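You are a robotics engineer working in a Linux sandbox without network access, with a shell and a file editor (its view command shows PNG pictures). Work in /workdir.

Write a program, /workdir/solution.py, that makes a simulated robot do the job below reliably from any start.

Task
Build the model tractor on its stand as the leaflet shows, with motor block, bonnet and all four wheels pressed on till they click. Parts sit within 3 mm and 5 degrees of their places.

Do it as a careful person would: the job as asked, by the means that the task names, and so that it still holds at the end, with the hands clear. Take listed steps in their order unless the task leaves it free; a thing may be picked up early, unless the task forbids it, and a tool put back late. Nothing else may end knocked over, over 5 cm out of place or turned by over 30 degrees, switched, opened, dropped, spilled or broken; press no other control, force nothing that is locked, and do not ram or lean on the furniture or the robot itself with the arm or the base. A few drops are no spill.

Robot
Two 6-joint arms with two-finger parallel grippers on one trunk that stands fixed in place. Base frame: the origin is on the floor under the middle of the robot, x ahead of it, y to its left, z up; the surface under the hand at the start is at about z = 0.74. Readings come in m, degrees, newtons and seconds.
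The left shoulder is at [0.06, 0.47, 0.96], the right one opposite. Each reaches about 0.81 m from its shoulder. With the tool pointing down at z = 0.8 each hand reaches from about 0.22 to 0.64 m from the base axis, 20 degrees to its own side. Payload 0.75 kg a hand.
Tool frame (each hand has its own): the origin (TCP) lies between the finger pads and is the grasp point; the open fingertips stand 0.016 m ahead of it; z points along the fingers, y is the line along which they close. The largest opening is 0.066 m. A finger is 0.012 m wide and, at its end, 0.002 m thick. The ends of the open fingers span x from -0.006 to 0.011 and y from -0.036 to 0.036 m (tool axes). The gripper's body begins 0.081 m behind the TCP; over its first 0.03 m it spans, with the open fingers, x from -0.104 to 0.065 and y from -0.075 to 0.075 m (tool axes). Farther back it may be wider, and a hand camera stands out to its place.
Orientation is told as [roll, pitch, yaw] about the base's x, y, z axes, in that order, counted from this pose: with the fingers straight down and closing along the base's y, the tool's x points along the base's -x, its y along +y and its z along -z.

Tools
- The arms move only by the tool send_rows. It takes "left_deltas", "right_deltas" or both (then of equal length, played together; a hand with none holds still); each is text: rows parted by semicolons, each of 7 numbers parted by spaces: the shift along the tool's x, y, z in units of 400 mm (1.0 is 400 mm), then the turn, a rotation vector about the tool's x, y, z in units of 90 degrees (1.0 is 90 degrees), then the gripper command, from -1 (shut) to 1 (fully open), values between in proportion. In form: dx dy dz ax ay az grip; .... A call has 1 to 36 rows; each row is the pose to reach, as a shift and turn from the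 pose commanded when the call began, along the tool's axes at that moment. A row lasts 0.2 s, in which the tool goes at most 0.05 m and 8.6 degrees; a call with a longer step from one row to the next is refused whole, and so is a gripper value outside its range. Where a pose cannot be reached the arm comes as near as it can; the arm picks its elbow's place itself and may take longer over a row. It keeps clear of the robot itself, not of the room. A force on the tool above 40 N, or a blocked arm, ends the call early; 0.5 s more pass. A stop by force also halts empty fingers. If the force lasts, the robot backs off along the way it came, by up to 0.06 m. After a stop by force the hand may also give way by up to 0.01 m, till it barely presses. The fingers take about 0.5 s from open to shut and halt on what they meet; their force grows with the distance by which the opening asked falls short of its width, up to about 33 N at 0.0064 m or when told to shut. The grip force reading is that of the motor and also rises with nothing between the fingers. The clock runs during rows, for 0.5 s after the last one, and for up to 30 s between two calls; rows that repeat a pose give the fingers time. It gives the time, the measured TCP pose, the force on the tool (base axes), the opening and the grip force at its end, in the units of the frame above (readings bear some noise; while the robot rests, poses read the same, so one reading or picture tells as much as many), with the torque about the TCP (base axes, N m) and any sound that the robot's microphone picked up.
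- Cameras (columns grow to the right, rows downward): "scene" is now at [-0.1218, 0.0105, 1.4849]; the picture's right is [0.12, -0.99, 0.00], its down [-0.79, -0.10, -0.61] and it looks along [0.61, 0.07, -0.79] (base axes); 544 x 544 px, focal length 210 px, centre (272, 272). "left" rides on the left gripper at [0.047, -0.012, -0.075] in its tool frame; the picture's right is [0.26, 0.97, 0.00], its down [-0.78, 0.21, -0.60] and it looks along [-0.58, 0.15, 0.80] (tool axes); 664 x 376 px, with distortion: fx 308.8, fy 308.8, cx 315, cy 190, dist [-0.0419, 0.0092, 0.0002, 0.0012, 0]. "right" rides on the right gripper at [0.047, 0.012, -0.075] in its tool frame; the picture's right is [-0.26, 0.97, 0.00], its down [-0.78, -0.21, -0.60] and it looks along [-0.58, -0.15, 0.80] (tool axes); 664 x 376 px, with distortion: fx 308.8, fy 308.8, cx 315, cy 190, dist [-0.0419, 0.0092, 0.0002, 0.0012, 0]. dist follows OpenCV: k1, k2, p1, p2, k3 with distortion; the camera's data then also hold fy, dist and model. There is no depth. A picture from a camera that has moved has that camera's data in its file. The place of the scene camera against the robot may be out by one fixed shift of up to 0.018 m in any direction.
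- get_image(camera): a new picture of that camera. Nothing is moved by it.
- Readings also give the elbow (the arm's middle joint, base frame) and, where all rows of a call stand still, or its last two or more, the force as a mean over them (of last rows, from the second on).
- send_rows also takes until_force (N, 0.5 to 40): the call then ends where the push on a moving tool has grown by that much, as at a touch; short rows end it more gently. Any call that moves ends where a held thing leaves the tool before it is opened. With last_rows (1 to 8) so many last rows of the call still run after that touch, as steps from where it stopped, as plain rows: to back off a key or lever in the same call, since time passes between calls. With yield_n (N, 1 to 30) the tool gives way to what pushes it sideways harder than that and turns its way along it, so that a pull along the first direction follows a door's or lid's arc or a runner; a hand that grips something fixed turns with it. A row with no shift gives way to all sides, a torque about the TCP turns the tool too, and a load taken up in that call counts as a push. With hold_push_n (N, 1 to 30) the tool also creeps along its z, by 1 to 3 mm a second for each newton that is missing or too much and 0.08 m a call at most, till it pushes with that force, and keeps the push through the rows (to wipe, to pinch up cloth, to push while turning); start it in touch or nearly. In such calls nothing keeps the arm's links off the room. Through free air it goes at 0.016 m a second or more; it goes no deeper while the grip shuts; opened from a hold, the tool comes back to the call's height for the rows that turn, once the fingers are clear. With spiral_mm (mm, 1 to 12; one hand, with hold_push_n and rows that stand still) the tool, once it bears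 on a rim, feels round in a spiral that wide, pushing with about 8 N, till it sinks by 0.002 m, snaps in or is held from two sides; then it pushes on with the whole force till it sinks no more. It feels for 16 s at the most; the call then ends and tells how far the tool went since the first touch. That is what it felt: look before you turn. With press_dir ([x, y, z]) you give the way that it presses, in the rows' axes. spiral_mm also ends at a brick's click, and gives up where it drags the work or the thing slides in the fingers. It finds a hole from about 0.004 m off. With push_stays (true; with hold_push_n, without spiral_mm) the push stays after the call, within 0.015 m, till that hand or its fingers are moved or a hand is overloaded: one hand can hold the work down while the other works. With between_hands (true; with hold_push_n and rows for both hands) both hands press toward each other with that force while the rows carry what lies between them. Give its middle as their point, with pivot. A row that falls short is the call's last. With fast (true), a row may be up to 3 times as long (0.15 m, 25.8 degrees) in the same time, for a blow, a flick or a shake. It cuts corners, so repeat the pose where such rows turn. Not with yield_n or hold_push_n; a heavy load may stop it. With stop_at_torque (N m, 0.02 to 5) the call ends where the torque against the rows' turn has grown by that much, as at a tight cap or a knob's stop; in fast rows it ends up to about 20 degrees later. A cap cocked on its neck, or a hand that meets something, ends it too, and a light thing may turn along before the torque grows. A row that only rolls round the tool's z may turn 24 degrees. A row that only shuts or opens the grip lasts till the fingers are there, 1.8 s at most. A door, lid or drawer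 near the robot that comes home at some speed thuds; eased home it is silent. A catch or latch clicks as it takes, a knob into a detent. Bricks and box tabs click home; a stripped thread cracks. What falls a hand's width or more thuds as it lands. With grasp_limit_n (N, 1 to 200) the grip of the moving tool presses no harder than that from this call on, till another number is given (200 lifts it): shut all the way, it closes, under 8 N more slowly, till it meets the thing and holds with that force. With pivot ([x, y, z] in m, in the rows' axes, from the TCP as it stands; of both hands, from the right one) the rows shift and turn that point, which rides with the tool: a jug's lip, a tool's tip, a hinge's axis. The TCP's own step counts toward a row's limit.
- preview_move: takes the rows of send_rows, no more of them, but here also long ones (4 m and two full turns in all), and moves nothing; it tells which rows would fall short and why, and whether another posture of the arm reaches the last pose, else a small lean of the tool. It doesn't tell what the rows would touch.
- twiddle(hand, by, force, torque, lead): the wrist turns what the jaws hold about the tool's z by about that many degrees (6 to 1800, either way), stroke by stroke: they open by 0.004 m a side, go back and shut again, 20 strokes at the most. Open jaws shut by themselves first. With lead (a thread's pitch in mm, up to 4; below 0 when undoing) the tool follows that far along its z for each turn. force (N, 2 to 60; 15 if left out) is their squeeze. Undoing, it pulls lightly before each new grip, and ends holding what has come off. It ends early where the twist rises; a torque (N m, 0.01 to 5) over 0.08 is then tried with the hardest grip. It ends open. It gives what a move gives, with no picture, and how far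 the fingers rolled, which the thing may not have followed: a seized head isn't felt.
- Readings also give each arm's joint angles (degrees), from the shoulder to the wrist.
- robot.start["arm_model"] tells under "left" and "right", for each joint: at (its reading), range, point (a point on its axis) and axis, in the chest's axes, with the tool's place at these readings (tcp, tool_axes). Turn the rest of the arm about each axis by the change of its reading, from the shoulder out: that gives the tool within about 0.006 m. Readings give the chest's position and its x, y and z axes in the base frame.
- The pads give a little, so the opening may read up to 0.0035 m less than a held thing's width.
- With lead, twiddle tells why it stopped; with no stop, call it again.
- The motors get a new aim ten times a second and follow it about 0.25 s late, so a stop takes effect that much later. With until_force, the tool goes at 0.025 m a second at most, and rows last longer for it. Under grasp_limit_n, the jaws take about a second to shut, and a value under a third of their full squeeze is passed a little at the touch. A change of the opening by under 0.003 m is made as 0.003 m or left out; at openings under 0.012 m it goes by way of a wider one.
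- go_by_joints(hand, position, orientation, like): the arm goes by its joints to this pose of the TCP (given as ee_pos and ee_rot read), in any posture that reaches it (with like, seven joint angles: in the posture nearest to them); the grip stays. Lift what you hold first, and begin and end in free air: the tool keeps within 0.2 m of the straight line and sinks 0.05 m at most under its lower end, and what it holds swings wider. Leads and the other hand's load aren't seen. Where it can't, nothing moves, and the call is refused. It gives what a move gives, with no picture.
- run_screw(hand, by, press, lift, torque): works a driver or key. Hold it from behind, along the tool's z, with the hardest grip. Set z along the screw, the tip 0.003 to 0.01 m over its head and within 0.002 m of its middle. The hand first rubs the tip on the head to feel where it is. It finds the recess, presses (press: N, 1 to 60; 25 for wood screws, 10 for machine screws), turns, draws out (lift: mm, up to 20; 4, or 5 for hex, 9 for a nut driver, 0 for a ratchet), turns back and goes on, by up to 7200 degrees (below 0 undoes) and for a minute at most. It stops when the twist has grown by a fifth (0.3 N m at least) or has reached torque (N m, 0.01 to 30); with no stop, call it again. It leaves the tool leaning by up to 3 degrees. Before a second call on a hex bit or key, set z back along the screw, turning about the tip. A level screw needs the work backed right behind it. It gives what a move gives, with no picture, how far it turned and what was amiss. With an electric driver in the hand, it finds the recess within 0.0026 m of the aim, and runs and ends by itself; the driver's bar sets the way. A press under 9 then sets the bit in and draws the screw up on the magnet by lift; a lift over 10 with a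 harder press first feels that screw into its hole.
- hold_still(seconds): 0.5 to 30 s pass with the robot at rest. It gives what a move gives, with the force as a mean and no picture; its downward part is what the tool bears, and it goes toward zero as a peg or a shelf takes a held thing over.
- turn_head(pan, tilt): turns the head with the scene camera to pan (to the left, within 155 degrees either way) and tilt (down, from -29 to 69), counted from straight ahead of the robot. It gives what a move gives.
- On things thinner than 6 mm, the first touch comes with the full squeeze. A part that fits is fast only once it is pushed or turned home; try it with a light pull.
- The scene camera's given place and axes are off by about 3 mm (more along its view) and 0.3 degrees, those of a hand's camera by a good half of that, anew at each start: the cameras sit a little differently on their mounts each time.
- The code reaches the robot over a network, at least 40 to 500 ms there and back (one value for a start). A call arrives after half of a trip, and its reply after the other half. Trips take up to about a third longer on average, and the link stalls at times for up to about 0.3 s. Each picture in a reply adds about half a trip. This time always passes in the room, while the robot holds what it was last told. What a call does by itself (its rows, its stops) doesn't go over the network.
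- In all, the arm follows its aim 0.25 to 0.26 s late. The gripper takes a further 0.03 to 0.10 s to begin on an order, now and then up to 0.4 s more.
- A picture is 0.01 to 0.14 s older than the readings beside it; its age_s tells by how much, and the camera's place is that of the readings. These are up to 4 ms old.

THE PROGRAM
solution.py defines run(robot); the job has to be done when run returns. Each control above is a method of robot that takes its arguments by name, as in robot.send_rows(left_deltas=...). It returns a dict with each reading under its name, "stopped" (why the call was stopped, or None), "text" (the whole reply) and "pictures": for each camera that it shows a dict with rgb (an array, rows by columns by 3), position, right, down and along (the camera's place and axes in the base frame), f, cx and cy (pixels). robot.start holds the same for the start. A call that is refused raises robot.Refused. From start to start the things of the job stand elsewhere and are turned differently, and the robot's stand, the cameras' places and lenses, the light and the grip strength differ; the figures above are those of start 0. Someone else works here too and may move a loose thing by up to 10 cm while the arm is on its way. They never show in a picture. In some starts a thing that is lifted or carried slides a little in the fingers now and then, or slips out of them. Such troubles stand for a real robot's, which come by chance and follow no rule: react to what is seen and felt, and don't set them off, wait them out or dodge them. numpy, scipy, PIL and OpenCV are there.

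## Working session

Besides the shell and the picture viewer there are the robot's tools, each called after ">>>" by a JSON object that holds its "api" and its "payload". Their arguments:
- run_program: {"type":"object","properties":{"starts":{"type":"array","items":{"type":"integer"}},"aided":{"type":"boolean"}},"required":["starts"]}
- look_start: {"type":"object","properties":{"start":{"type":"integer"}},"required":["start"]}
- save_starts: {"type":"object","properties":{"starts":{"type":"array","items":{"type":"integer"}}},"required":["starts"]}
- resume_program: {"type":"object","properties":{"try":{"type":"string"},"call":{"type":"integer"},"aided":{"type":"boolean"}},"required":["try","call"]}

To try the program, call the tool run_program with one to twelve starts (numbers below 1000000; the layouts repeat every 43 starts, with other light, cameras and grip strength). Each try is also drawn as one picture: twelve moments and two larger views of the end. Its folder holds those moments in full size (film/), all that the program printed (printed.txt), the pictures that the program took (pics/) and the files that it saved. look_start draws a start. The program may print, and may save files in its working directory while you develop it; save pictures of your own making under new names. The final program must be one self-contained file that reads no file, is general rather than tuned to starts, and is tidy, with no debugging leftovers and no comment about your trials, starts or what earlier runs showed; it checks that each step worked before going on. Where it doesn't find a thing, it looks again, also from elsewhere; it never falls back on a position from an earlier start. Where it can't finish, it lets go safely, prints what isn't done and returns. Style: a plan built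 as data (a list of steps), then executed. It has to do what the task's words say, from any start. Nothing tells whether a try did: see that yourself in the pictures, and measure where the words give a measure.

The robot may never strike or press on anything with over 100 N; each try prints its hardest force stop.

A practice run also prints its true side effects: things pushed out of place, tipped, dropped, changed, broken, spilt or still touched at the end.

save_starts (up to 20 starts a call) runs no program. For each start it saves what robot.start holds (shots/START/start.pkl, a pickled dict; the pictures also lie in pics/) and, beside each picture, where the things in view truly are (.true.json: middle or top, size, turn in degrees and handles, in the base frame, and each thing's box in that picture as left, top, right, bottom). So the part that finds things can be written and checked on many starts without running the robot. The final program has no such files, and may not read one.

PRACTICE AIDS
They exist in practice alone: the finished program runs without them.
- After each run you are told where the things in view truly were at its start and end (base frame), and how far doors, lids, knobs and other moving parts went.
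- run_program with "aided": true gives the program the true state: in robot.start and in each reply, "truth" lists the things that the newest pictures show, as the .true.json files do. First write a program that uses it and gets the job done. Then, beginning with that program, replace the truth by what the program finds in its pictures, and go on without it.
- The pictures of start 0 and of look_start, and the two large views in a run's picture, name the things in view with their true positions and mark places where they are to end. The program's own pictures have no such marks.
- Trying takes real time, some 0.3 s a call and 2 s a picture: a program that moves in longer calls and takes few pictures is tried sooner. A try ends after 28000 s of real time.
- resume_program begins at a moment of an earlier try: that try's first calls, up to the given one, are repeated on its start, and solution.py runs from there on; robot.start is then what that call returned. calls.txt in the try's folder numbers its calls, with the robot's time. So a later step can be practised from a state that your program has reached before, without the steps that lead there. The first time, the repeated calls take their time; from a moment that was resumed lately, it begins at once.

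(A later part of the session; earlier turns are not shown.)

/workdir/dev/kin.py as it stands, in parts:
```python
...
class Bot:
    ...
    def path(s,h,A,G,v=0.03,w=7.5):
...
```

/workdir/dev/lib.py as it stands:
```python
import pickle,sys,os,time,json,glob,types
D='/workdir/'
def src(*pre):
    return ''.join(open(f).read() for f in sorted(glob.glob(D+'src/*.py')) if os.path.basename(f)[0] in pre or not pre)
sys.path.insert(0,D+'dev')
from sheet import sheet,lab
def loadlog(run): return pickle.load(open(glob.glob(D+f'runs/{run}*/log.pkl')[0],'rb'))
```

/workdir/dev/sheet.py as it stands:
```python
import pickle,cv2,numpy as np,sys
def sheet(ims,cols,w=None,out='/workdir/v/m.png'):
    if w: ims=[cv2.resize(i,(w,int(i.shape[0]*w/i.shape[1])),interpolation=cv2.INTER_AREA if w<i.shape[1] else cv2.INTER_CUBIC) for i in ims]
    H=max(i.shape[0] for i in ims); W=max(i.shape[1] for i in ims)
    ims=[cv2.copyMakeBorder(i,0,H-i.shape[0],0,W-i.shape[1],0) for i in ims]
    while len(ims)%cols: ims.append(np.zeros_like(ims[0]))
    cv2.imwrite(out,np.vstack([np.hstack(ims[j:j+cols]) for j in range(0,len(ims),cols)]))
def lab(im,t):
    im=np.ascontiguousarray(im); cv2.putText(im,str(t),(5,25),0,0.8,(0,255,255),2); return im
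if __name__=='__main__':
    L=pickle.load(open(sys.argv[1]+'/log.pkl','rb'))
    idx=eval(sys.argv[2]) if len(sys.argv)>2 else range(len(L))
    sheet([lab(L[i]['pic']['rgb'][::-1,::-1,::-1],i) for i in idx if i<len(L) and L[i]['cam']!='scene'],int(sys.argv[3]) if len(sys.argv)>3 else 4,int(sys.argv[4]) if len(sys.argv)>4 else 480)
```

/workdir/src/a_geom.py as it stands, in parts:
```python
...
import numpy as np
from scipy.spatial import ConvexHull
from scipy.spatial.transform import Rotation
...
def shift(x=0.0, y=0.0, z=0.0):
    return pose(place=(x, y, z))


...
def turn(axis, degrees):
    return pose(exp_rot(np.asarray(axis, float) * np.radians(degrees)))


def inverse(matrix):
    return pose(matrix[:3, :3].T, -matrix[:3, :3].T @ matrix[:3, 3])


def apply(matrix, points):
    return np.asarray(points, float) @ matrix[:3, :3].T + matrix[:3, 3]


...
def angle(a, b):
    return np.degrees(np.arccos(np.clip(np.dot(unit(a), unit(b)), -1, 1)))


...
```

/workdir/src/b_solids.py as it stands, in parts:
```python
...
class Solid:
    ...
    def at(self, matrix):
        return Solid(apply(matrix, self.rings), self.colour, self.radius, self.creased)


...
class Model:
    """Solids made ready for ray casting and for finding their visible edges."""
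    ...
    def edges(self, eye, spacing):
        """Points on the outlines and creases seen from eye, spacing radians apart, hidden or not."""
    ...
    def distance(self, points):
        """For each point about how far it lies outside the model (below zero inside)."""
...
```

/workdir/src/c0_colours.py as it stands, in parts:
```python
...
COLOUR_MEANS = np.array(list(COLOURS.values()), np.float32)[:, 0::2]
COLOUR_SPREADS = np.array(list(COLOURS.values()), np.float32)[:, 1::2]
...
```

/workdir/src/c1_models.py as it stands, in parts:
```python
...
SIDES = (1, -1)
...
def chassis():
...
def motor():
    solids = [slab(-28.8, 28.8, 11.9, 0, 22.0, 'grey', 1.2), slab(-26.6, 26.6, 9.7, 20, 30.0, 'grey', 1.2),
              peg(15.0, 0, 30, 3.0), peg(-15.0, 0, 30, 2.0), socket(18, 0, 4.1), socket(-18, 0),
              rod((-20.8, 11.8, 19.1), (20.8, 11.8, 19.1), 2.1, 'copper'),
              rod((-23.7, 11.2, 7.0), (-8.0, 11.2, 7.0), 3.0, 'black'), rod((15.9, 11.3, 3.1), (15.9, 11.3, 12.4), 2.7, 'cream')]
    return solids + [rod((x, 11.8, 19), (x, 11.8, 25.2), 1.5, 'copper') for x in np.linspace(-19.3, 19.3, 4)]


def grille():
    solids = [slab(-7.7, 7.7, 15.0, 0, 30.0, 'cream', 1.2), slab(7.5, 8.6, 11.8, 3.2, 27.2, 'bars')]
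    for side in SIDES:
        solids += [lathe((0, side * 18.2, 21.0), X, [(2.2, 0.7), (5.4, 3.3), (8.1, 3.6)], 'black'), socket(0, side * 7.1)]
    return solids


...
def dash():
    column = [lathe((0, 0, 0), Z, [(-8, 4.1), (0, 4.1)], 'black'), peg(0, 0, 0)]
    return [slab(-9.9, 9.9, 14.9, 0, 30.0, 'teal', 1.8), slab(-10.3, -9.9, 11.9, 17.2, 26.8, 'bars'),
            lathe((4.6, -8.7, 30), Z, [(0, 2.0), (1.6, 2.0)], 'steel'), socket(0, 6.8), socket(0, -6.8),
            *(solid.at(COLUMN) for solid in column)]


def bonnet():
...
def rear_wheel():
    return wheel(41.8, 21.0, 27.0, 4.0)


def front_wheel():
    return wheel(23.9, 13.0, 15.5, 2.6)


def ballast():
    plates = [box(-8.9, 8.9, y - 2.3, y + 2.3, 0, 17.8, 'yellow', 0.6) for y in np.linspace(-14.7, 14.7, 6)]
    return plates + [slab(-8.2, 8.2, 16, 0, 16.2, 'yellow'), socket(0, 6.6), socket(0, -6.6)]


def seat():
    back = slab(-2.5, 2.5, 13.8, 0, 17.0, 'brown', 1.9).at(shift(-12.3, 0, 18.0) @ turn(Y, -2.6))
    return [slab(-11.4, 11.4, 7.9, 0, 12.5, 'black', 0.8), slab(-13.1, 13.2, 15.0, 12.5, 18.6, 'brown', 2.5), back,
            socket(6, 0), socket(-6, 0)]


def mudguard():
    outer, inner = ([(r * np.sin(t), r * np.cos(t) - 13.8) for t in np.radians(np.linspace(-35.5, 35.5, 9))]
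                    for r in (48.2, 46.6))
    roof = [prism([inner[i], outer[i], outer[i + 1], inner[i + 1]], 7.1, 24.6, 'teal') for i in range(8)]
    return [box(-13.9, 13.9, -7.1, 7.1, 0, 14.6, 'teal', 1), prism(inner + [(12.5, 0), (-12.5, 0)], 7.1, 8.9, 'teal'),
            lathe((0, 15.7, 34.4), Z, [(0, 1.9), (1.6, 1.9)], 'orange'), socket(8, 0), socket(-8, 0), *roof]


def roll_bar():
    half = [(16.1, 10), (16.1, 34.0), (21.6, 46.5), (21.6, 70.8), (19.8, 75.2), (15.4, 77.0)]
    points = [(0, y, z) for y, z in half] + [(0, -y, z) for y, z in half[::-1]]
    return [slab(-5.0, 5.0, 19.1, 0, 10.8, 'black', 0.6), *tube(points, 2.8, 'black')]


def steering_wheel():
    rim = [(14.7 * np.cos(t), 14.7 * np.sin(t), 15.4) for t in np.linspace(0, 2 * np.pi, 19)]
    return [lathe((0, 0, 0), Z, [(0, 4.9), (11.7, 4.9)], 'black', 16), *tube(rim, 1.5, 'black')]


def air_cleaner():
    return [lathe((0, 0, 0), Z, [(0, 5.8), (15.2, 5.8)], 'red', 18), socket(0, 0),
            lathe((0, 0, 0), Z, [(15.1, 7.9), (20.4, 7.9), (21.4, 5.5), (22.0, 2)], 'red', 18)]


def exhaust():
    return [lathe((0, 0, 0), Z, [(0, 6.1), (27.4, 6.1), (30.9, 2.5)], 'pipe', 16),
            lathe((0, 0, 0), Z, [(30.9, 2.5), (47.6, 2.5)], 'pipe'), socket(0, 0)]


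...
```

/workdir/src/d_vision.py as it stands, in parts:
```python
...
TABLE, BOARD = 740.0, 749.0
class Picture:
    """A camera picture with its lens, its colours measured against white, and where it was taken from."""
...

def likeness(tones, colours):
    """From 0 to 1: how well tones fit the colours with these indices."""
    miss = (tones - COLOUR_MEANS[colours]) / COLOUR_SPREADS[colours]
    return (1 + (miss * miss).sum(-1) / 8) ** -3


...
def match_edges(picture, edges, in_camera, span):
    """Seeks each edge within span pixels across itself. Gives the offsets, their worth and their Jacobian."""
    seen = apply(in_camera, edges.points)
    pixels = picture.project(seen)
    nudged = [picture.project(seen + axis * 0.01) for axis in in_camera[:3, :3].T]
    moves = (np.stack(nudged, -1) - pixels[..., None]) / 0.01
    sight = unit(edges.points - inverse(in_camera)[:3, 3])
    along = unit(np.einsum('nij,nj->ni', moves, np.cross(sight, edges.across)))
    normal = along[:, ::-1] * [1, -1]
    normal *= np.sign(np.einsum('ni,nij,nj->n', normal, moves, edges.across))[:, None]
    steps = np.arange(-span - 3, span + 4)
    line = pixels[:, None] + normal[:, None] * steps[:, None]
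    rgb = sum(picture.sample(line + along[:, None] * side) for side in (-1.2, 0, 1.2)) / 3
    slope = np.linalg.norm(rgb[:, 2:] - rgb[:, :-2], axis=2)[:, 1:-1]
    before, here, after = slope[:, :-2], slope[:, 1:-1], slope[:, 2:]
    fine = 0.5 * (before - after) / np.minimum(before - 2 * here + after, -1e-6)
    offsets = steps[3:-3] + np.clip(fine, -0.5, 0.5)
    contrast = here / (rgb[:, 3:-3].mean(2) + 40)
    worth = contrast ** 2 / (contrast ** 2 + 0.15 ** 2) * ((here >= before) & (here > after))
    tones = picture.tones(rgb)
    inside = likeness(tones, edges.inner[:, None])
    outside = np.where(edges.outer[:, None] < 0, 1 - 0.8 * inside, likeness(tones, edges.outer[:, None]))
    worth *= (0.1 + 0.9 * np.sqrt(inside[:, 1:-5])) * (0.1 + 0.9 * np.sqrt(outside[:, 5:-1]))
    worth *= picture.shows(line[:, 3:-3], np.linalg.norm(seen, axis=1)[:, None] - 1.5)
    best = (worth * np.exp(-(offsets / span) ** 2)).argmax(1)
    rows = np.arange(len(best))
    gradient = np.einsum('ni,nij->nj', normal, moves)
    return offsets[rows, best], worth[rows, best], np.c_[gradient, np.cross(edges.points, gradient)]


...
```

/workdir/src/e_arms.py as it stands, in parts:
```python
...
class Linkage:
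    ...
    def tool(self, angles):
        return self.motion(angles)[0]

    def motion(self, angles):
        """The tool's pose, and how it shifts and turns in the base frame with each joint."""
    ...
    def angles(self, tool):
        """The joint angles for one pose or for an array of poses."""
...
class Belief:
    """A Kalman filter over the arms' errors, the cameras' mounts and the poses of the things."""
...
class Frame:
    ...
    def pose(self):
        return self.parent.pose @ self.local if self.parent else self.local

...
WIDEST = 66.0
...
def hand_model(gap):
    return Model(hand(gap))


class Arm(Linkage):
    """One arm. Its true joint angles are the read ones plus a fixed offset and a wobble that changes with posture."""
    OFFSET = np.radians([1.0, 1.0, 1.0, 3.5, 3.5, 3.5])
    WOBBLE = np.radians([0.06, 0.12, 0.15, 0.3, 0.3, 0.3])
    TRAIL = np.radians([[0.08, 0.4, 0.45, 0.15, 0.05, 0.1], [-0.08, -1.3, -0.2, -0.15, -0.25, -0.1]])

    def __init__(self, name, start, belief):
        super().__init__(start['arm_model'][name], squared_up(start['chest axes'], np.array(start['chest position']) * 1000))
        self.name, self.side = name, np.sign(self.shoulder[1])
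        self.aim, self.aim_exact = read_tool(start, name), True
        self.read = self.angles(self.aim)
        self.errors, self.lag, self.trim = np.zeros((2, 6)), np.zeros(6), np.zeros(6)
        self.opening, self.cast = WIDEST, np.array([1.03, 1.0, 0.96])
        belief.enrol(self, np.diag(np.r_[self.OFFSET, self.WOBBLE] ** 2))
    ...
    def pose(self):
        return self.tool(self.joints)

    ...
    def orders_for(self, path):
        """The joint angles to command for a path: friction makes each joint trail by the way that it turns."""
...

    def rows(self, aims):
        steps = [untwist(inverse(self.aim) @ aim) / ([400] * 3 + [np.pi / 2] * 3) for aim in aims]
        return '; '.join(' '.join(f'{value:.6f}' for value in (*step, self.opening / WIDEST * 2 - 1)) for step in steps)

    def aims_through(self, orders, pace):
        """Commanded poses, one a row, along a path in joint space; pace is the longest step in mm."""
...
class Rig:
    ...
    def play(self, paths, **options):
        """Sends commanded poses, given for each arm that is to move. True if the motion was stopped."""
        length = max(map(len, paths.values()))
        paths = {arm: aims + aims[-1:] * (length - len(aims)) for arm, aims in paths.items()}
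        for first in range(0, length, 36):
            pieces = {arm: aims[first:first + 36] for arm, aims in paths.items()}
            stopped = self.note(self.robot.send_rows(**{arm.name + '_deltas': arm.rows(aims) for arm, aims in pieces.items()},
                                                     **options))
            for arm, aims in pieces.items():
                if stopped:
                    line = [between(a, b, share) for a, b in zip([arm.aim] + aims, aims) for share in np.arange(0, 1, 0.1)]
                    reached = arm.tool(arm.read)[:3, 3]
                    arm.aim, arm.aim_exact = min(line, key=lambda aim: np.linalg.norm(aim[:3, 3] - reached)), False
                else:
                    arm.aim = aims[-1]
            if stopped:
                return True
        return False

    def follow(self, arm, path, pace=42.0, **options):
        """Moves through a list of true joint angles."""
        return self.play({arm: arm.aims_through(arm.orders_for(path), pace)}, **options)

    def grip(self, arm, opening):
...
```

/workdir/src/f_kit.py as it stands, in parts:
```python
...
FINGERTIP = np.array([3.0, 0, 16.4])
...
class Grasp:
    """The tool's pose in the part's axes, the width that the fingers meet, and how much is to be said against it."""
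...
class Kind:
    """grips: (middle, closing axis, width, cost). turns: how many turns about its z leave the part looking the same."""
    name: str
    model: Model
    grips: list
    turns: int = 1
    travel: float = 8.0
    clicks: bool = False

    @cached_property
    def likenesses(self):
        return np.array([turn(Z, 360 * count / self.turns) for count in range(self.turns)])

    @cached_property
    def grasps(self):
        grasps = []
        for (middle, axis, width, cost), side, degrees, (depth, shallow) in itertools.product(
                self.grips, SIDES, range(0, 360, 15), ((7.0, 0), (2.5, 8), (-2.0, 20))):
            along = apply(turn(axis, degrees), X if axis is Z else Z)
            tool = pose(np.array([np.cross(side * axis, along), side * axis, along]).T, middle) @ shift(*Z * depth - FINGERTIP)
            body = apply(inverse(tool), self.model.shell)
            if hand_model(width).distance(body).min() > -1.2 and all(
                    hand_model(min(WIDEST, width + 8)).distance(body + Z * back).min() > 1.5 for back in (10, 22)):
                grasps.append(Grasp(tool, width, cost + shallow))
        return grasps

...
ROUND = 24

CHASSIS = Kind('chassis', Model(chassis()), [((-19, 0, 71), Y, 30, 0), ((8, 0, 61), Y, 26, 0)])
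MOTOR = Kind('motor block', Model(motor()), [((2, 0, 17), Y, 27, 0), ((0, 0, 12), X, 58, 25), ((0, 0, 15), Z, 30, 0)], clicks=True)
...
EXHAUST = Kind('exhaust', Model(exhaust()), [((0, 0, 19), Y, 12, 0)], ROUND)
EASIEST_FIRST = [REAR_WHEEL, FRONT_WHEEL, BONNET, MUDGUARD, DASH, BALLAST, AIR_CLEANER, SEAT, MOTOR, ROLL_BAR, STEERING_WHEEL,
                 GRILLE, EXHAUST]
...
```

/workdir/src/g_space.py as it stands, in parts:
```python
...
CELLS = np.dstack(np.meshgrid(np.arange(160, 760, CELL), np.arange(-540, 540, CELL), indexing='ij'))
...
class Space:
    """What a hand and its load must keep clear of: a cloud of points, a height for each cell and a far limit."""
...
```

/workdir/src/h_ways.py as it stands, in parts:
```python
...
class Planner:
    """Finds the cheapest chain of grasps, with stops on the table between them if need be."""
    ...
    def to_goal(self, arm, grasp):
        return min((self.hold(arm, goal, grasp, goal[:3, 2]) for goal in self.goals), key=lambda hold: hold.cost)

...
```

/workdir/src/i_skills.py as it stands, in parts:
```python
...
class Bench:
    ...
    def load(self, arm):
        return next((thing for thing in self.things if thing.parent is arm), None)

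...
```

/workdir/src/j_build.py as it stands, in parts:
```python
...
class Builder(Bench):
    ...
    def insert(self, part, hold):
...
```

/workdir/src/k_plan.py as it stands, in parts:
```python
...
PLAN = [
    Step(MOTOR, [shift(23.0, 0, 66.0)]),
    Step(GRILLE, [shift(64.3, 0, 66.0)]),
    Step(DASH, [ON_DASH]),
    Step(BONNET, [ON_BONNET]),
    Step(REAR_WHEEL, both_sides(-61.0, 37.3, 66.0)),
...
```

```bash
cd /workdir && cat > dev/k4.py <<'EOF'
import sys; sys.path.insert(0,'/workdir/dev')
from lib import *
exec(src()); np.set_printoptions(precision=1,suppress=True,linewidth=170)
start=pickle.load(open('/workdir/shots/2/start.pkl','rb')); B=Belief(); arms=[Arm(n,start,B) for n in('left','right')]
solids=list(CHASSIS.model.solids); stages=[]
for s in PLAN:
    for p in s.places:
        stages.append((s.kind,p,Model(solids).shell)); solids=solids+[x.at(p) for x in s.kind.model.solids]
print(' '*16,*[f'{k.name[:7]:>8}' for k,_,_ in stages])
for x,y,yaw in eval(sys.argv[1]):
    C=shift(x,y,TABLE)@turn(Z,yaw); out=[]
    for kind,p,shell in stages:
        pl=Planner(arms,kind,[C@p],None,Space([apply(C,shell)],np.full(CELLS.shape[:2],TABLE),700))
        txt=''
        for a,arm in enumerate(arms):
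            i=(pl.finish[a]+pl.costs).argmin(); h=pl.to_goal(arm,kind.grasps[i])
            txt+=(f'{angle(h.tool[:3,2],-Z):2.0f}'+('*' if pl.costs[i]>7 else ' ') if h.arm else '-- ')
        out.append(txt)
    print(f'{x:4} {y:4} {yaw:5} ',*[f'{o:>8}' for o in out],flush=True)
EOF
export OMP_NUM_THREADS=1 OPENBLAS_NUM_THREADS=1; (python3 dev/k4.py "[(x,y,180) for x,y in((330,0),(360,0),(380,0),(380,40),(410,0),(410,40),(450,0))]+[(360,0,90),(400,0,90)]" > /tmp/a.txt &  python3 dev/k4.py "[(x,y,0) for x,y in((330,0),(360,0),(380,0),(380,40),(410,0),(410,40),(450,0))]+[(380,0,20),(380,0,-20)]" > /tmp/b.txt; wait); cat /tmp/a.txt /tmp/b.txt; python3 - <<'EOF'
import json,glob
for s in range(43):
    t=json.load(open(glob.glob(f'/workdir/shots/{s}/pics/*scene*.true.json')[0]))
    t=t if isinstance(t,list) else t.get('things',t)
    c=[x for x in t if 'chassis' in x['name']]
    w=sorted((round(x['centre'][1]*1000),round(x['centre'][0]*1000)) for x in t if 'front tractor wheel' in x['name'])
    print(s,[(round(x['centre'][0]*1000),round(x['centre'][1]*1000),round(x['yaw']-90)) for x in c],w,end=' | ')
EOF
```

```text
Still running in the background as job /tmp/bash_jobs.1000/1e0897ddaaab (pid 3527).
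```

```bash
cat /tmp/bash_jobs.1000/1e0897ddaaab/stdout /tmp/bash_jobs.1000/1e0897ddaaab/stderr
```

```text
                  motor b   grille     dash   bonnet  rear wh  rear wh  front w  front w  ballast     seat  mudguar  mudguar  roll ba  steerin  air cle  exhaust
 330    0   180     0  0     0* 0*    0  0     0  0    30  0     0 30    15 15    15 15    15 15    15 15    15* 0*    0*15*   15 15     6  6     0  0     0  0 
 360    0   180     0  0     0* 0*   15 15     0  0    30  0    15 30    15 15    15 15    15 15    15 15    30* 0*    0*30*   30 30     9  9     0  0     0  0 
 380    0   180     0  0     0* 0*   15 15     0  0    30* 0    15 30*   15 15    15 15    15 15    30 30    30*15*   15*30*   30 30     9  9     0 15     0  0 
 380   40   180     0 15     0* 0*    0 30     0 15    30 15     0 --    21 15    15 30    15 15    15 30    15*15*    0*45*   15 45     6 22     0 15     0 15 
 410    0   180    15 15     0* 0*   15 15    15 15    45  0    15 45    15 15    15 15    15 15    30 30    30*15*   15*30*   45 45    22 22    15 15    15  0 
 410   40   180     0 30     0*15*   15 30     0 30    30 30    15 --    15 15    15 45*   15 15    15 45*   30*30*   15*45*   30 45*    9 26     0 15     0 15 
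 450    0   180    15 15     0* 0*   30 30    15 15    -- 15    15*--    30 15    15 30    15 15    30 30    45*30*   30*45*   45 45    22 22    15 15    15 15 
 360    0    90     0 15     0*30    15  0     0 15     0  0    30  0    15 33    21 --    15 15    15  0    15* 0*   30* 0*   30  0    21  6     0 15     0 15 
 400    0    90     0 15     0*30    15  0     0 15    15  0    30* 0    15 33    21 --    15 --    30  0    30* 0*   30* 0*   30  0    21  9    15 15     0 30 
                  motor b   grille     dash   bonnet  rear wh  rear wh  front w  front w  ballast     seat  mudguar  mudguar  roll ba  steerin  air cle  exhaust
 330    0     0     0  0    30 30     0  0     0  0     0  0     0  0    15 --    -- 15    15 15     0  0     0* 0*    0* 0*    0  0     6  6     0  0    15 15 
 360    0     0    15 15    30 30     0  0    15 15     0  0     0  0    15 --    -- 15    15 15     0  0     0* 0*    0* 0*    0  0     6  6    15 15    15 15 
 380    0     0    15 15    30 30     0  0    15 15     0  0     0  0    15 --    -- 15    15 15     0  0     0* 0*    0* 0*    0  0     9  9    15 15    15 15 
 380   40     0     0 30    30 30     0 15     0 30     0 15     0  0    15 --    -- 30    15 --     0 15     0*15*    0* 0*    0 15     6 13     0 15    15 30 
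 410    0     0    15 15    30 30    15 15    15 15     0 15    15  0    15 --    -- 15    -- --     0  0     0*15*   15* 0*    0  0     9  9    15 15    15 30 
 410   40     0    15 30    30 45     0 30    15 30     0 30     0  0    15 --    -- 30    15 --     0 15     0*15*    0* 0*    0 15     6 17    15 30    15 30 
 450    0     0    30 30    30 30    15 15    30 30     0 15    15  0    33 --    -- 33    -- --    15 15     0*15*   15* 0*   15 15    13 13    30 30    30 30 
 380    0    20    15 15    30 30    15  0    15 15     0  0    --  0    15 --    -- 33    15 --     0  0     0* 0*   15* 0*   15  0     9  9    15 15    15 15 
 380    0   -20    15 15    30 30     0 15    15 15     0 --     0  0    33 --    -- 15    -- 15     0  0     0*15*    0* 0*    0 15     9  9    15 15    15 15 
0 [(418, -15, -180)] [(321, 312)] | 1 [(468, 35, -180)] [(357, 366)] | 2 [(468, -15, -180)] [(326, 373)] | 3 [(543, 13, -6)] [(322, 398)] | 4 [(502, 37, -203)] [(381, 402)] | 5 [(468, -15, -180)] [(334, 357)] | 6 [(388, 52, -19)] [(384, 324)] | 7 [(468, -15, -180)] [(331, 345)] | 8 [(439, 23, -181)] [(375, 426)] | 9 [(466, -4, -188)] [(322, 410)] | 10 [(501, 32, 3)] [(377, 408)] | 11 [(468, -15, -180)] [(329, 365)] | 12 [(417, 32, -6)] [(373, 351)] | 13 [(434, 55, -9)] [(368, 350)] | 14 [(372, 22, -18)] [(377, 308)] | 15 [(434, -12, 1)] [(382, 305)] | 16 [(470, 5, 5)] [(380, 410)] | 17 [(445, -30, -168)] [(331, 350)] | 18 [(468, 24, 0)] [(331, 379)] | 19 [(418, 35, -180)] [(372, 330)] | 20 [(482, -40, -182)] [(329, 349)] | 21 [(468, -65, -180)] [(252, 379)] | 22 [(425, -40, -180)] [(316, 356)] | 23 [(468, -15, -180)] [(303, 347)] | 24 [(352, 47, 15)] [(-293, 327), (377, 308)] | 25 [(392, 35, -181)] [(373, 354)] | 26 [(387, -9, -89)] [(327, 308)] | 27 [(418, 35, -180)] [(377, 308)]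 | 28 [(418, 35, -180)] [(350, 319)] | 29 [(468, 35, -180)] [(371, 353)] | 30 [(468, -15, -180)] [(331, 381)] | 31 [(508, 29, 5)] [(365, 409)] | 32 [(475, 63, -181)] [(366, 395)] | 33 [(450, -71, -165)] [(-414, 427), (277, 408)] | 34 [(418, 35, -180)] [(380, 334)] | 35 [(392, 25, -175)] [(367, 370)] | 36 [(479, 33, -167)] [(362, 423)] | 37 [(468, -15, -180)] [(323, 372)] | 38 [(354, 51, -182)] [(381, 330)] | 39 [(418, 35, -180)] [(378, 290)] | 40 [(468, -15, -180)] [(325, 350)] | 41 [(418, 35, -180)] [(348, 306)] | 42 [(468, -15, -180)] [(314, 353)] | 
```

```bash
cd /workdir
cat runs/010_start4/calls.txt | head -8; ls runs/010_start4 runs/010_start4/pics | head -20; du -sh runs; df -h /workdir | tail -1
cat > dev/k5.py <<'EOF'
import sys; sys.path.insert(0,'/workdir/dev')
from lib import *
exec(src()); np.set_printoptions(precision=2,suppress=True,linewidth=170)
L=loadlog('010_start4'); start=pickle.load(open(f'/workdir/shots/4/start.pkl','rb')); B=Belief()
arms={n:Arm(n,start,B) for n in('left','right')}
for p in L['pics'][::2]:
    a=arms[p['cam']]; t=Picture(p['pic']).read_pose@inverse(a.camera.local)
    print(p['call'],p['cam'],np.degrees(a.angles(t)-p['read']),t[:3,3]-a.tool(p['read'])[:3,3],p['pic'].get('age_s'))
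print(L['calls'][L['pics'][3]['call']-1][2]['text'][:300])
EOF
python3 dev/k5.py
```

```text
1 2.4 s send_rows
2 4.5 s send_rows
3 4.8 s get_image
4 8.9 s send_rows
5 9.2 s get_image
6 12.3 s send_rows
7 12.6 s get_image
8 17.0 s send_rows
runs/010_start4:
calls.txt
dev.txt
film
film.png
log.pkl
pics
printed.txt
solution.py

runs/010_start4/pics:
000_left.json
000_left.png
000_right.json
000_right.png
000_scene.json
000_scene.png
003_left.json
003_left.png
006_left.json
734M	runs
/dev/vda        252G  2.6G   79G   4% /
3 left [ 0.04  0.14 -0.24 -0.    0.13  0.08] [-0.1  -0.5  -0.07] 0.047
7 left [ 0.09  0.04 -0.11 -0.05  0.22  0.09] [-0.7  -0.32  0.04] 0.035
11 left [ 0.    0.08 -0.23  0.09  0.2  -0.16] [ 0.08 -0.3   0.31] 0.031
16 right [-0.02 -0.19  0.39  0.06 -0.27 -0.06] [-0.31 -0.44 -0.2 ] 0.044
20 right [-0.05 -0.1   0.17  0.12 -0.03 -0.15] [-0.49 -0.29  0.04] 0.015
24 right [-0.04 -0.07  0.2   0.04 -0.1  -0.11] [-0.46 -0.11 -0.27] 0.023
28 right [ 0.05 -0.13  0.12  0.07 -0.05  0.  ] [ 0.24 -0.65  0.36] 0.025
32 right [ 0.06 -0.09  0.19 -0.03 -0.14  0.08] [ 0.15 -0.48 -0.07] 0.035
36 right [ 0.06 -0.08  0.11  0.01 -0.    0.05] [-0.4  -0.57  0.01] 0.025
40 right [-0.02 -0.01 -0.02  0.09  0.01 -0.03] [ 0.19 -0.02  0.15] 0.015
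45 left [ 0.06  0.14 -0.21  0.01  0.14  0.11] [ 0.17 -0.7  -0.05] 0.025
49 left [ 0.2  -0.01  0.01  0.01 -0.03  0.21] [-0.37 -1.6   0.05] 0.032
53 left [ 0.1   0.12 -0.09 -0.01  0.06  0.1 ] [ 0.08 -0.35  0.03] 0.018
57 left [ 0.07 -0.19  0.4  -0.08 -0.14  0.12] [-1.07  0.34 -0.25] 0.031
66 left [ 0.25 -0.28  0.55 -0.05 -0.07  0.53] [-2.91  0.1  -0.02] 0.046
76 left [-0.05  0.02 -0.17  0.16  0.12 -0.17] [ 0.38 -0.26  0.48] 0.028
81 right [ 0.01 -0.05  0.16  0.01 -0.11 -0.05] [-0.13 -0.35 -0.34] 0.033
86 left [ 0.11 -0.07  0.1  -0.07  0.01  0.11] [-0.61 -0.69  0.12] 0.034
95 left [ 0.02 -0.28  0.53 -0.07 -0.22  0.09] [-1.11  0.36  0.06] 0.035
105 left [-0.02  0.07 -0.05  0.06 -0.04 -0.06] [ 0.21 -0.21 -0.25] 0.03
109 left [ 0.12  0.01  0.2  -0.12  0.03  0.05] [-1.26  0.3  -0.7 ] 0.017
117 left [ 0.02 -0.12  0.04  0.02  0.03 -0.14] [-0.09 -0.03  0.72] 0.038
126 left [ 0.17  0.04 -0.05 -0.08  0.1   0.21] [-0.53 -0.79 -0.1 ] 0.034
134 left [ 0.04  0.09 -0.13  0.11  0.15  0.11] [-0.39 -0.55 -0.08] 0.038
138 right [ 0.05 -0.13  0.2   0.03 -0.24  0.02] [ 0.21 -0.46  0.09] 0.035
142 right [ 0.03 -0.07  0.14  0.1  -0.12 -0.1 ] [ 0.15 -0.51 -0.16] 0.023
155 right [ 0.03 -0.09  0.2   0.12 -0.13 -0.08] [ 0.11 -0.78 -0.32] 0.045
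160 right [ 0.06 -0.1   0.21  0.1  -0.14 -0.04] [ 0.21 -0.87 -0.32] 0.027
166 left [ 0.08  0.02 -0.01  0.02  0.05  0.07] [-0.54 -0.57 -0.13] 0.044
taken
```

```bash
cd /workdir && cp -r src src_v1 && python3 - <<'EOF'
import re
def sub(f,a,b,n=1):
    s=open(f).read(); assert s.count(a)>=1,(f,a); open(f,'w').write(s.replace(a,b) if n==0 else s.replace(a,b,n))
f='src/e_arms.py'
sub(f,"import", "import") if False else None
sub('src/a_geom.py',"from scipy.spatial import ConvexHull","from scipy.optimize import lsq_linear\nfrom scipy.spatial import ConvexHull")
sub(f,"""    TRAIL = np.radians([[0.08, 0.4, 0.45, 0.15, 0.05, 0.1], [-0.08, -1.3, -0.2, -0.15, -0.25, -0.1]])
""","""    TRAIL = np.radians([[0.02, 0.4, 0.45, -0.4, -0.05, 0.2], [-0.02, -1.3, -0.2, -0.4, -0.15, 0.2]])
    STIFFNESS = np.array([60.0, 290, 240, 15, 60, 10]) * 1000
""")
sub(f,"""    def rows(self, aims):""","""    def anchor(self):
        \"\"\"Takes the present command as the one that holds the arm, free of contact, where it is.\"\"\"
        self.trim = self.angles(self.aim) - self.read - self.lag

    def point_motion(self, point):
        \"\"\"How a point in the tool shifts, and how the tool turns, with each joint.\"\"\"
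        tool, jacobian = self.motion(self.joints)
        return jacobian[:3] + np.cross(jacobian[3:].T, tool[:3, :3] @ point).T, jacobian[3:]

    def sag(self, force, point):
        \"\"\"How far the soft joints must be commanded beyond their place to push with this force at a point in the tool.\"\"\"
        return self.point_motion(point)[0].T @ force / self.STIFFNESS

    def fine_step(self, step, turning, point, way, onward):
        \"\"\"Joint steps for a small motion, chiefly across the way. Shoulder and elbow stick, so they may only go onward.\"\"\"
        shifts, turns = self.point_motion(point)
        weight = np.eye(3) - 0.8 * np.outer(way, way)
        rising = self.lag > self.TRAIL.mean(0)
        low, high = np.full(6, -0.05), np.full(6, 0.05)
        low[1:3], high[1:3] = np.where(rising & onward, [[-1e-9], [0.05]], np.where(onward, [[-0.05], [1e-9]], [[-1e-9], [1e-9]]))[:, 1:3]
        damping = np.diag([10.0, 60, 60, 4, 4, 4])
        return lsq_linear(np.vstack([weight @ shifts, 25 * turns, damping]), np.r_[weight @ step, 25 * turning, np.zeros(6)], (low, high)).x

    def rows(self, aims):""")
sub(f,"""                if stopped:
                    line""","""                if stopped and 'now the measured one' in stopped:
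                    arm.aim, arm.aim_exact = arm.tool(arm.read), False
                elif stopped:
                    line""")
sub(f,"""        return self.play({arm: arm.aims_through(arm.orders_for(path), pace)}, **options)
""","""        return self.command(arm, arm.orders_for(path), pace, **options)

    def command(self, arm, orders, pace, **options):
        aims = arm.aims_through(orders, pace)
        return self.play({arm: aims + aims[-1:] * (2 if pace > 12 else 1)}, **options)
""")
f='src/d_vision.py'
sub(f,'''def likeness(tones, colours):
    """From 0 to 1: how well tones fit the colours with these indices."""
    miss = (tones - COLOUR_MEANS[colours]) / COLOUR_SPREADS[colours]
''','''def likeness(tones, colours, shade=0.0):
    """From 0 to 1: how well tones fit the colours with these indices, which may lie in some shade."""
    miss = tones - COLOUR_MEANS[colours]
    miss[..., 0] -= np.clip(miss[..., 0], -shade, 0)
    miss /= COLOUR_SPREADS[colours]
''')
sub(f,"""    inside = likeness(tones, edges.inner[:, None])
    outside = np.where(edges.outer[:, None] < 0, 1 - 0.8 * inside, likeness(tones, edges.outer[:, None]))""",
"""    inside = likeness(tones, edges.inner[:, None], 0.7)
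    outside = np.where(edges.outer[:, None] < 0, 1 - 0.8 * likeness(tones, edges.inner[:, None]),
                       likeness(tones, edges.outer[:, None], 0.7))""")
f='src/f_kit.py'
s=open(f).read()
a=s.index("        grasps = []\n"); b=s.index("    @cached_property\n    def centre_of_mass")
s=s[:a]+'''        grasps, shell = [], self.model.shell
        for (middle, axis, width, cost), side, degrees, (depth, shallow) in itertools.product(
                self.grips, SIDES, range(0, 360, 15), ((5.0, 0), (0.0, 5), (-5.0, 15))):
            along = apply(turn(axis, degrees), X if axis is Z else Z)
            tool = pose(np.array([np.cross(side * axis, along), side * axis, along]).T, middle) @ shift(*Z * depth - FINGERTIP)
            body = apply(inverse(tool), shell)
            x, y, z = (body - FINGERTIP).T
            pinched = (abs(x) < 4) & (z < -3) & (z > -12)
            if min((side * y[pinched]).max(initial=0) for side in SIDES) < width / 2 - 2.6:
                continue
            closed, opened = hand_model(width), hand_model(min(WIDEST, width + 8))
            if all(closed.distance(body + X * aside).min() > -1.2 for aside in (2, -2)) and all(
                    opened.distance(body + Z * back).min() > 1.5 for back in (10, 22)):
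                grasps.append(Grasp(tool, width, cost + shallow))
        return grasps

'''+s[b:]
a=s.index("CHASSIS = Kind("); b=s.index("EASIEST_FIRST")
s=s[:a]+'''CHASSIS = Kind('chassis', Model(chassis()), [((-19, 0, 72), Y, 30, 0), ((14, 0, 60), Y, 26, 0)])
MOTOR = Kind('motor block', Model(motor()), [((2, 0, 15), Y, 27, 0), ((0, 0, 14), X, 58, 15), ((0, 0, 15), Z, 30, 0)], clicks=True)
GRILLE = Kind('grille', Model(grille()), [((0, 0, 24), X, 16, 0), ((0, 0, 15), X, 16, 3), ((-4, 0, 12), Y, 30, 10), ((0, 0, 15), Z, 30, 0)])
DASH = Kind('dash', Model(dash()), [((0, 0, 19), Y, 30, 0), ((0, 0, 18), X, 20, 3)])
BONNET = Kind('bonnet', Model(bonnet()), [((-5, 0, 7), Y, 33, 0), ((0, 0, 7), Z, 14, 0)], clicks=True)
REAR_WHEEL = Kind('rear wheel', Model(rear_wheel()), [((29, 0, 10.5), Z, 21, 0)], ROUND, 17.2, True)
FRONT_WHEEL = Kind('front wheel', Model(front_wheel()), [((0, 0, 6.5), Y, 48, 0), ((14, 0, 6.5), Z, 13, 10)], ROUND, 11.3, True)
BALLAST = Kind('ballast', Model(ballast()), [((0, 0, 11), Y, 34, 0), ((0, 0, 11), X, 18, 0), ((0, 0, 9), Z, 18, 0)], 2)
SEAT = Kind('seat', Model(seat()), [((-2, 0, 16), Y, 30, 0), ((0, 0, 14), X, 27, 20)])
MUDGUARD = Kind('mudguard', Model(mudguard()), [((0, -2, 10), X, 28, 0), ((0, 16, 26), X, 56, 15), ((0, 16, 32), Y, 18, 15)])
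ROLL_BAR = Kind('roll bar', Model(roll_bar()), [((0, 0, 58), Y, 49, 0), ((0, 0, 6), Y, 38, 0), ((0, 0, 6), X, 10, 0)], 2)
STEERING_WHEEL = Kind('steering wheel', Model(steering_wheel()), [((0, 0, 15), Y, 33, 0)], ROUND)
AIR_CLEANER = Kind('air cleaner', Model(air_cleaner()), [((0, 0, 17), Y, 16, 0)], ROUND)
EXHAUST = Kind('exhaust', Model(exhaust()), [((0, 0, 20), Y, 12, 0)], ROUND)
'''+s[b:]
open(f,'w').write(s)
EOF
cat > dev/k6.py <<'EOF'
import sys; sys.path.insert(0,'/workdir/dev')
from lib import *
exec(src()); np.set_printoptions(precision=1,suppress=True,linewidth=170)
for k in [CHASSIS]+EASIEST_FIRST:
    t=time.time(); g=k.grasps; t1=time.time()-t; t=time.time(); k.flips; t2=time.time()-t; t=time.time(); k.rests
    top=[(x.width,x.cost,apply(x.tool,FINGERTIP).round().tolist()) for x in g if x.tool[2,2]<-.999 and x.tool[:3,1].sum()>0]
    print(k.name,len(k.model.shell),len(g),'t %.1f %.1f %.1f'%(t1,t2,time.time()-t),{w:sum(x.width==w for x in g) for _,_,w,_ in k.grips},top)
EOF
export OMP_NUM_THREADS=1 OPENBLAS_NUM_THREADS=1; python3 dev/k6.py
```

```text
chassis 7881 67 t 4.3 0.2 0.1 {30: 29, 26: 38} [(30, 0, [-19.0, 0.0, 67.0]), (30, 5, [-19.0, 0.0, 72.0]), (26, 0, [14.0, 0.0, 55.0]), (26, 5, [14.0, 0.0, 60.0])]
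rear wheel 1751 144 t 1.5 0.1 0.5 {21: 144} []
front wheel 778 268 t 1.3 0.1 0.6 {48: 124, 13: 144} [(48, 0, [0.0, 0.0, 2.0]), (48, 5, [0.0, 0.0, 6.0])]
bonnet 1028 207 t 1.5 0.0 0.1 {33: 130, 14: 77} [(33, 0, [-5.0, 0.0, 2.0]), (33, 5, [-5.0, 0.0, 7.0])]
mudguard 472 223 t 0.9 0.0 0.1 {28: 61, 56: 94, 18: 68} [(56, 15, [0.0, 16.0, 21.0]), (18, 15, [0.0, 16.0, 27.0])]
dash 314 120 t 0.4 0.0 0.1 {30: 0, 20: 120} [(20, 3, [0.0, -0.0, 13.0]), (20, 8, [0.0, 0.0, 18.0]), (20, 18, [0.0, 0.0, 23.0])]
ballast 437 420 t 1.4 0.1 0.1 {34: 138, 18: 282} [(34, 0, [0.0, 0.0, 6.0]), (34, 5, [0.0, 0.0, 11.0]), (18, 0, [0.0, -0.0, 6.0]), (18, 5, [0.0, 0.0, 11.0])]
air cleaner 248 102 t 0.3 0.0 0.3 {16: 102} [(16, 0, [0.0, 0.0, 12.0]), (16, 5, [0.0, 0.0, 17.0])]
seat 279 98 t 0.4 0.0 0.1 {30: 0, 27: 98} [(27, 20, [0.0, -0.0, 9.0])]
motor block 886 208 t 1.3 0.1 0.1 {27: 62, 58: 80, 30: 66} [(27, 0, [2.0, 0.0, 10.0]), (27, 5, [2.0, 0.0, 15.0]), (58, 20, [0.0, 0.0, 14.0])]
roll bar 730 328 t 1.9 0.0 0.1 {49: 112, 38: 88, 10: 128} [(49, 0, [0.0, 0.0, 53.0]), (49, 5, [0.0, 0.0, 58.0]), (49, 15, [-0.0, 0.0, 63.0]), (10, 0, [0.0, -0.0, 1.0]), (10, 5, [0.0, 0.0, 6.0])]
steering wheel 312 76 t 0.3 0.1 0.3 {33: 76} [(33, 0, [0.0, 0.0, 10.0])]
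grille 408 504 t 1.6 0.0 0.1 {16: 282, 30: 222} [(16, 0, [0.0, -0.0, 19.0]), (16, 5, [0.0, 0.0, 24.0]), (16, 3, [0.0, -0.0, 10.0]), (16, 8, [0.0, 0.0, 15.0]), (16, 18, [0.0, 0.0, 20.0]), (30, 25, [-4.0, 0.0, 17.0])]
exhaust 316 124 t 0.4 0.0 0.2 {12: 124} [(12, 0, [0.0, 0.0, 15.0]), (12, 5, [0.0, 0.0, 20.0]), (12, 15, [-0.0, 0.0, 25.0])]
```

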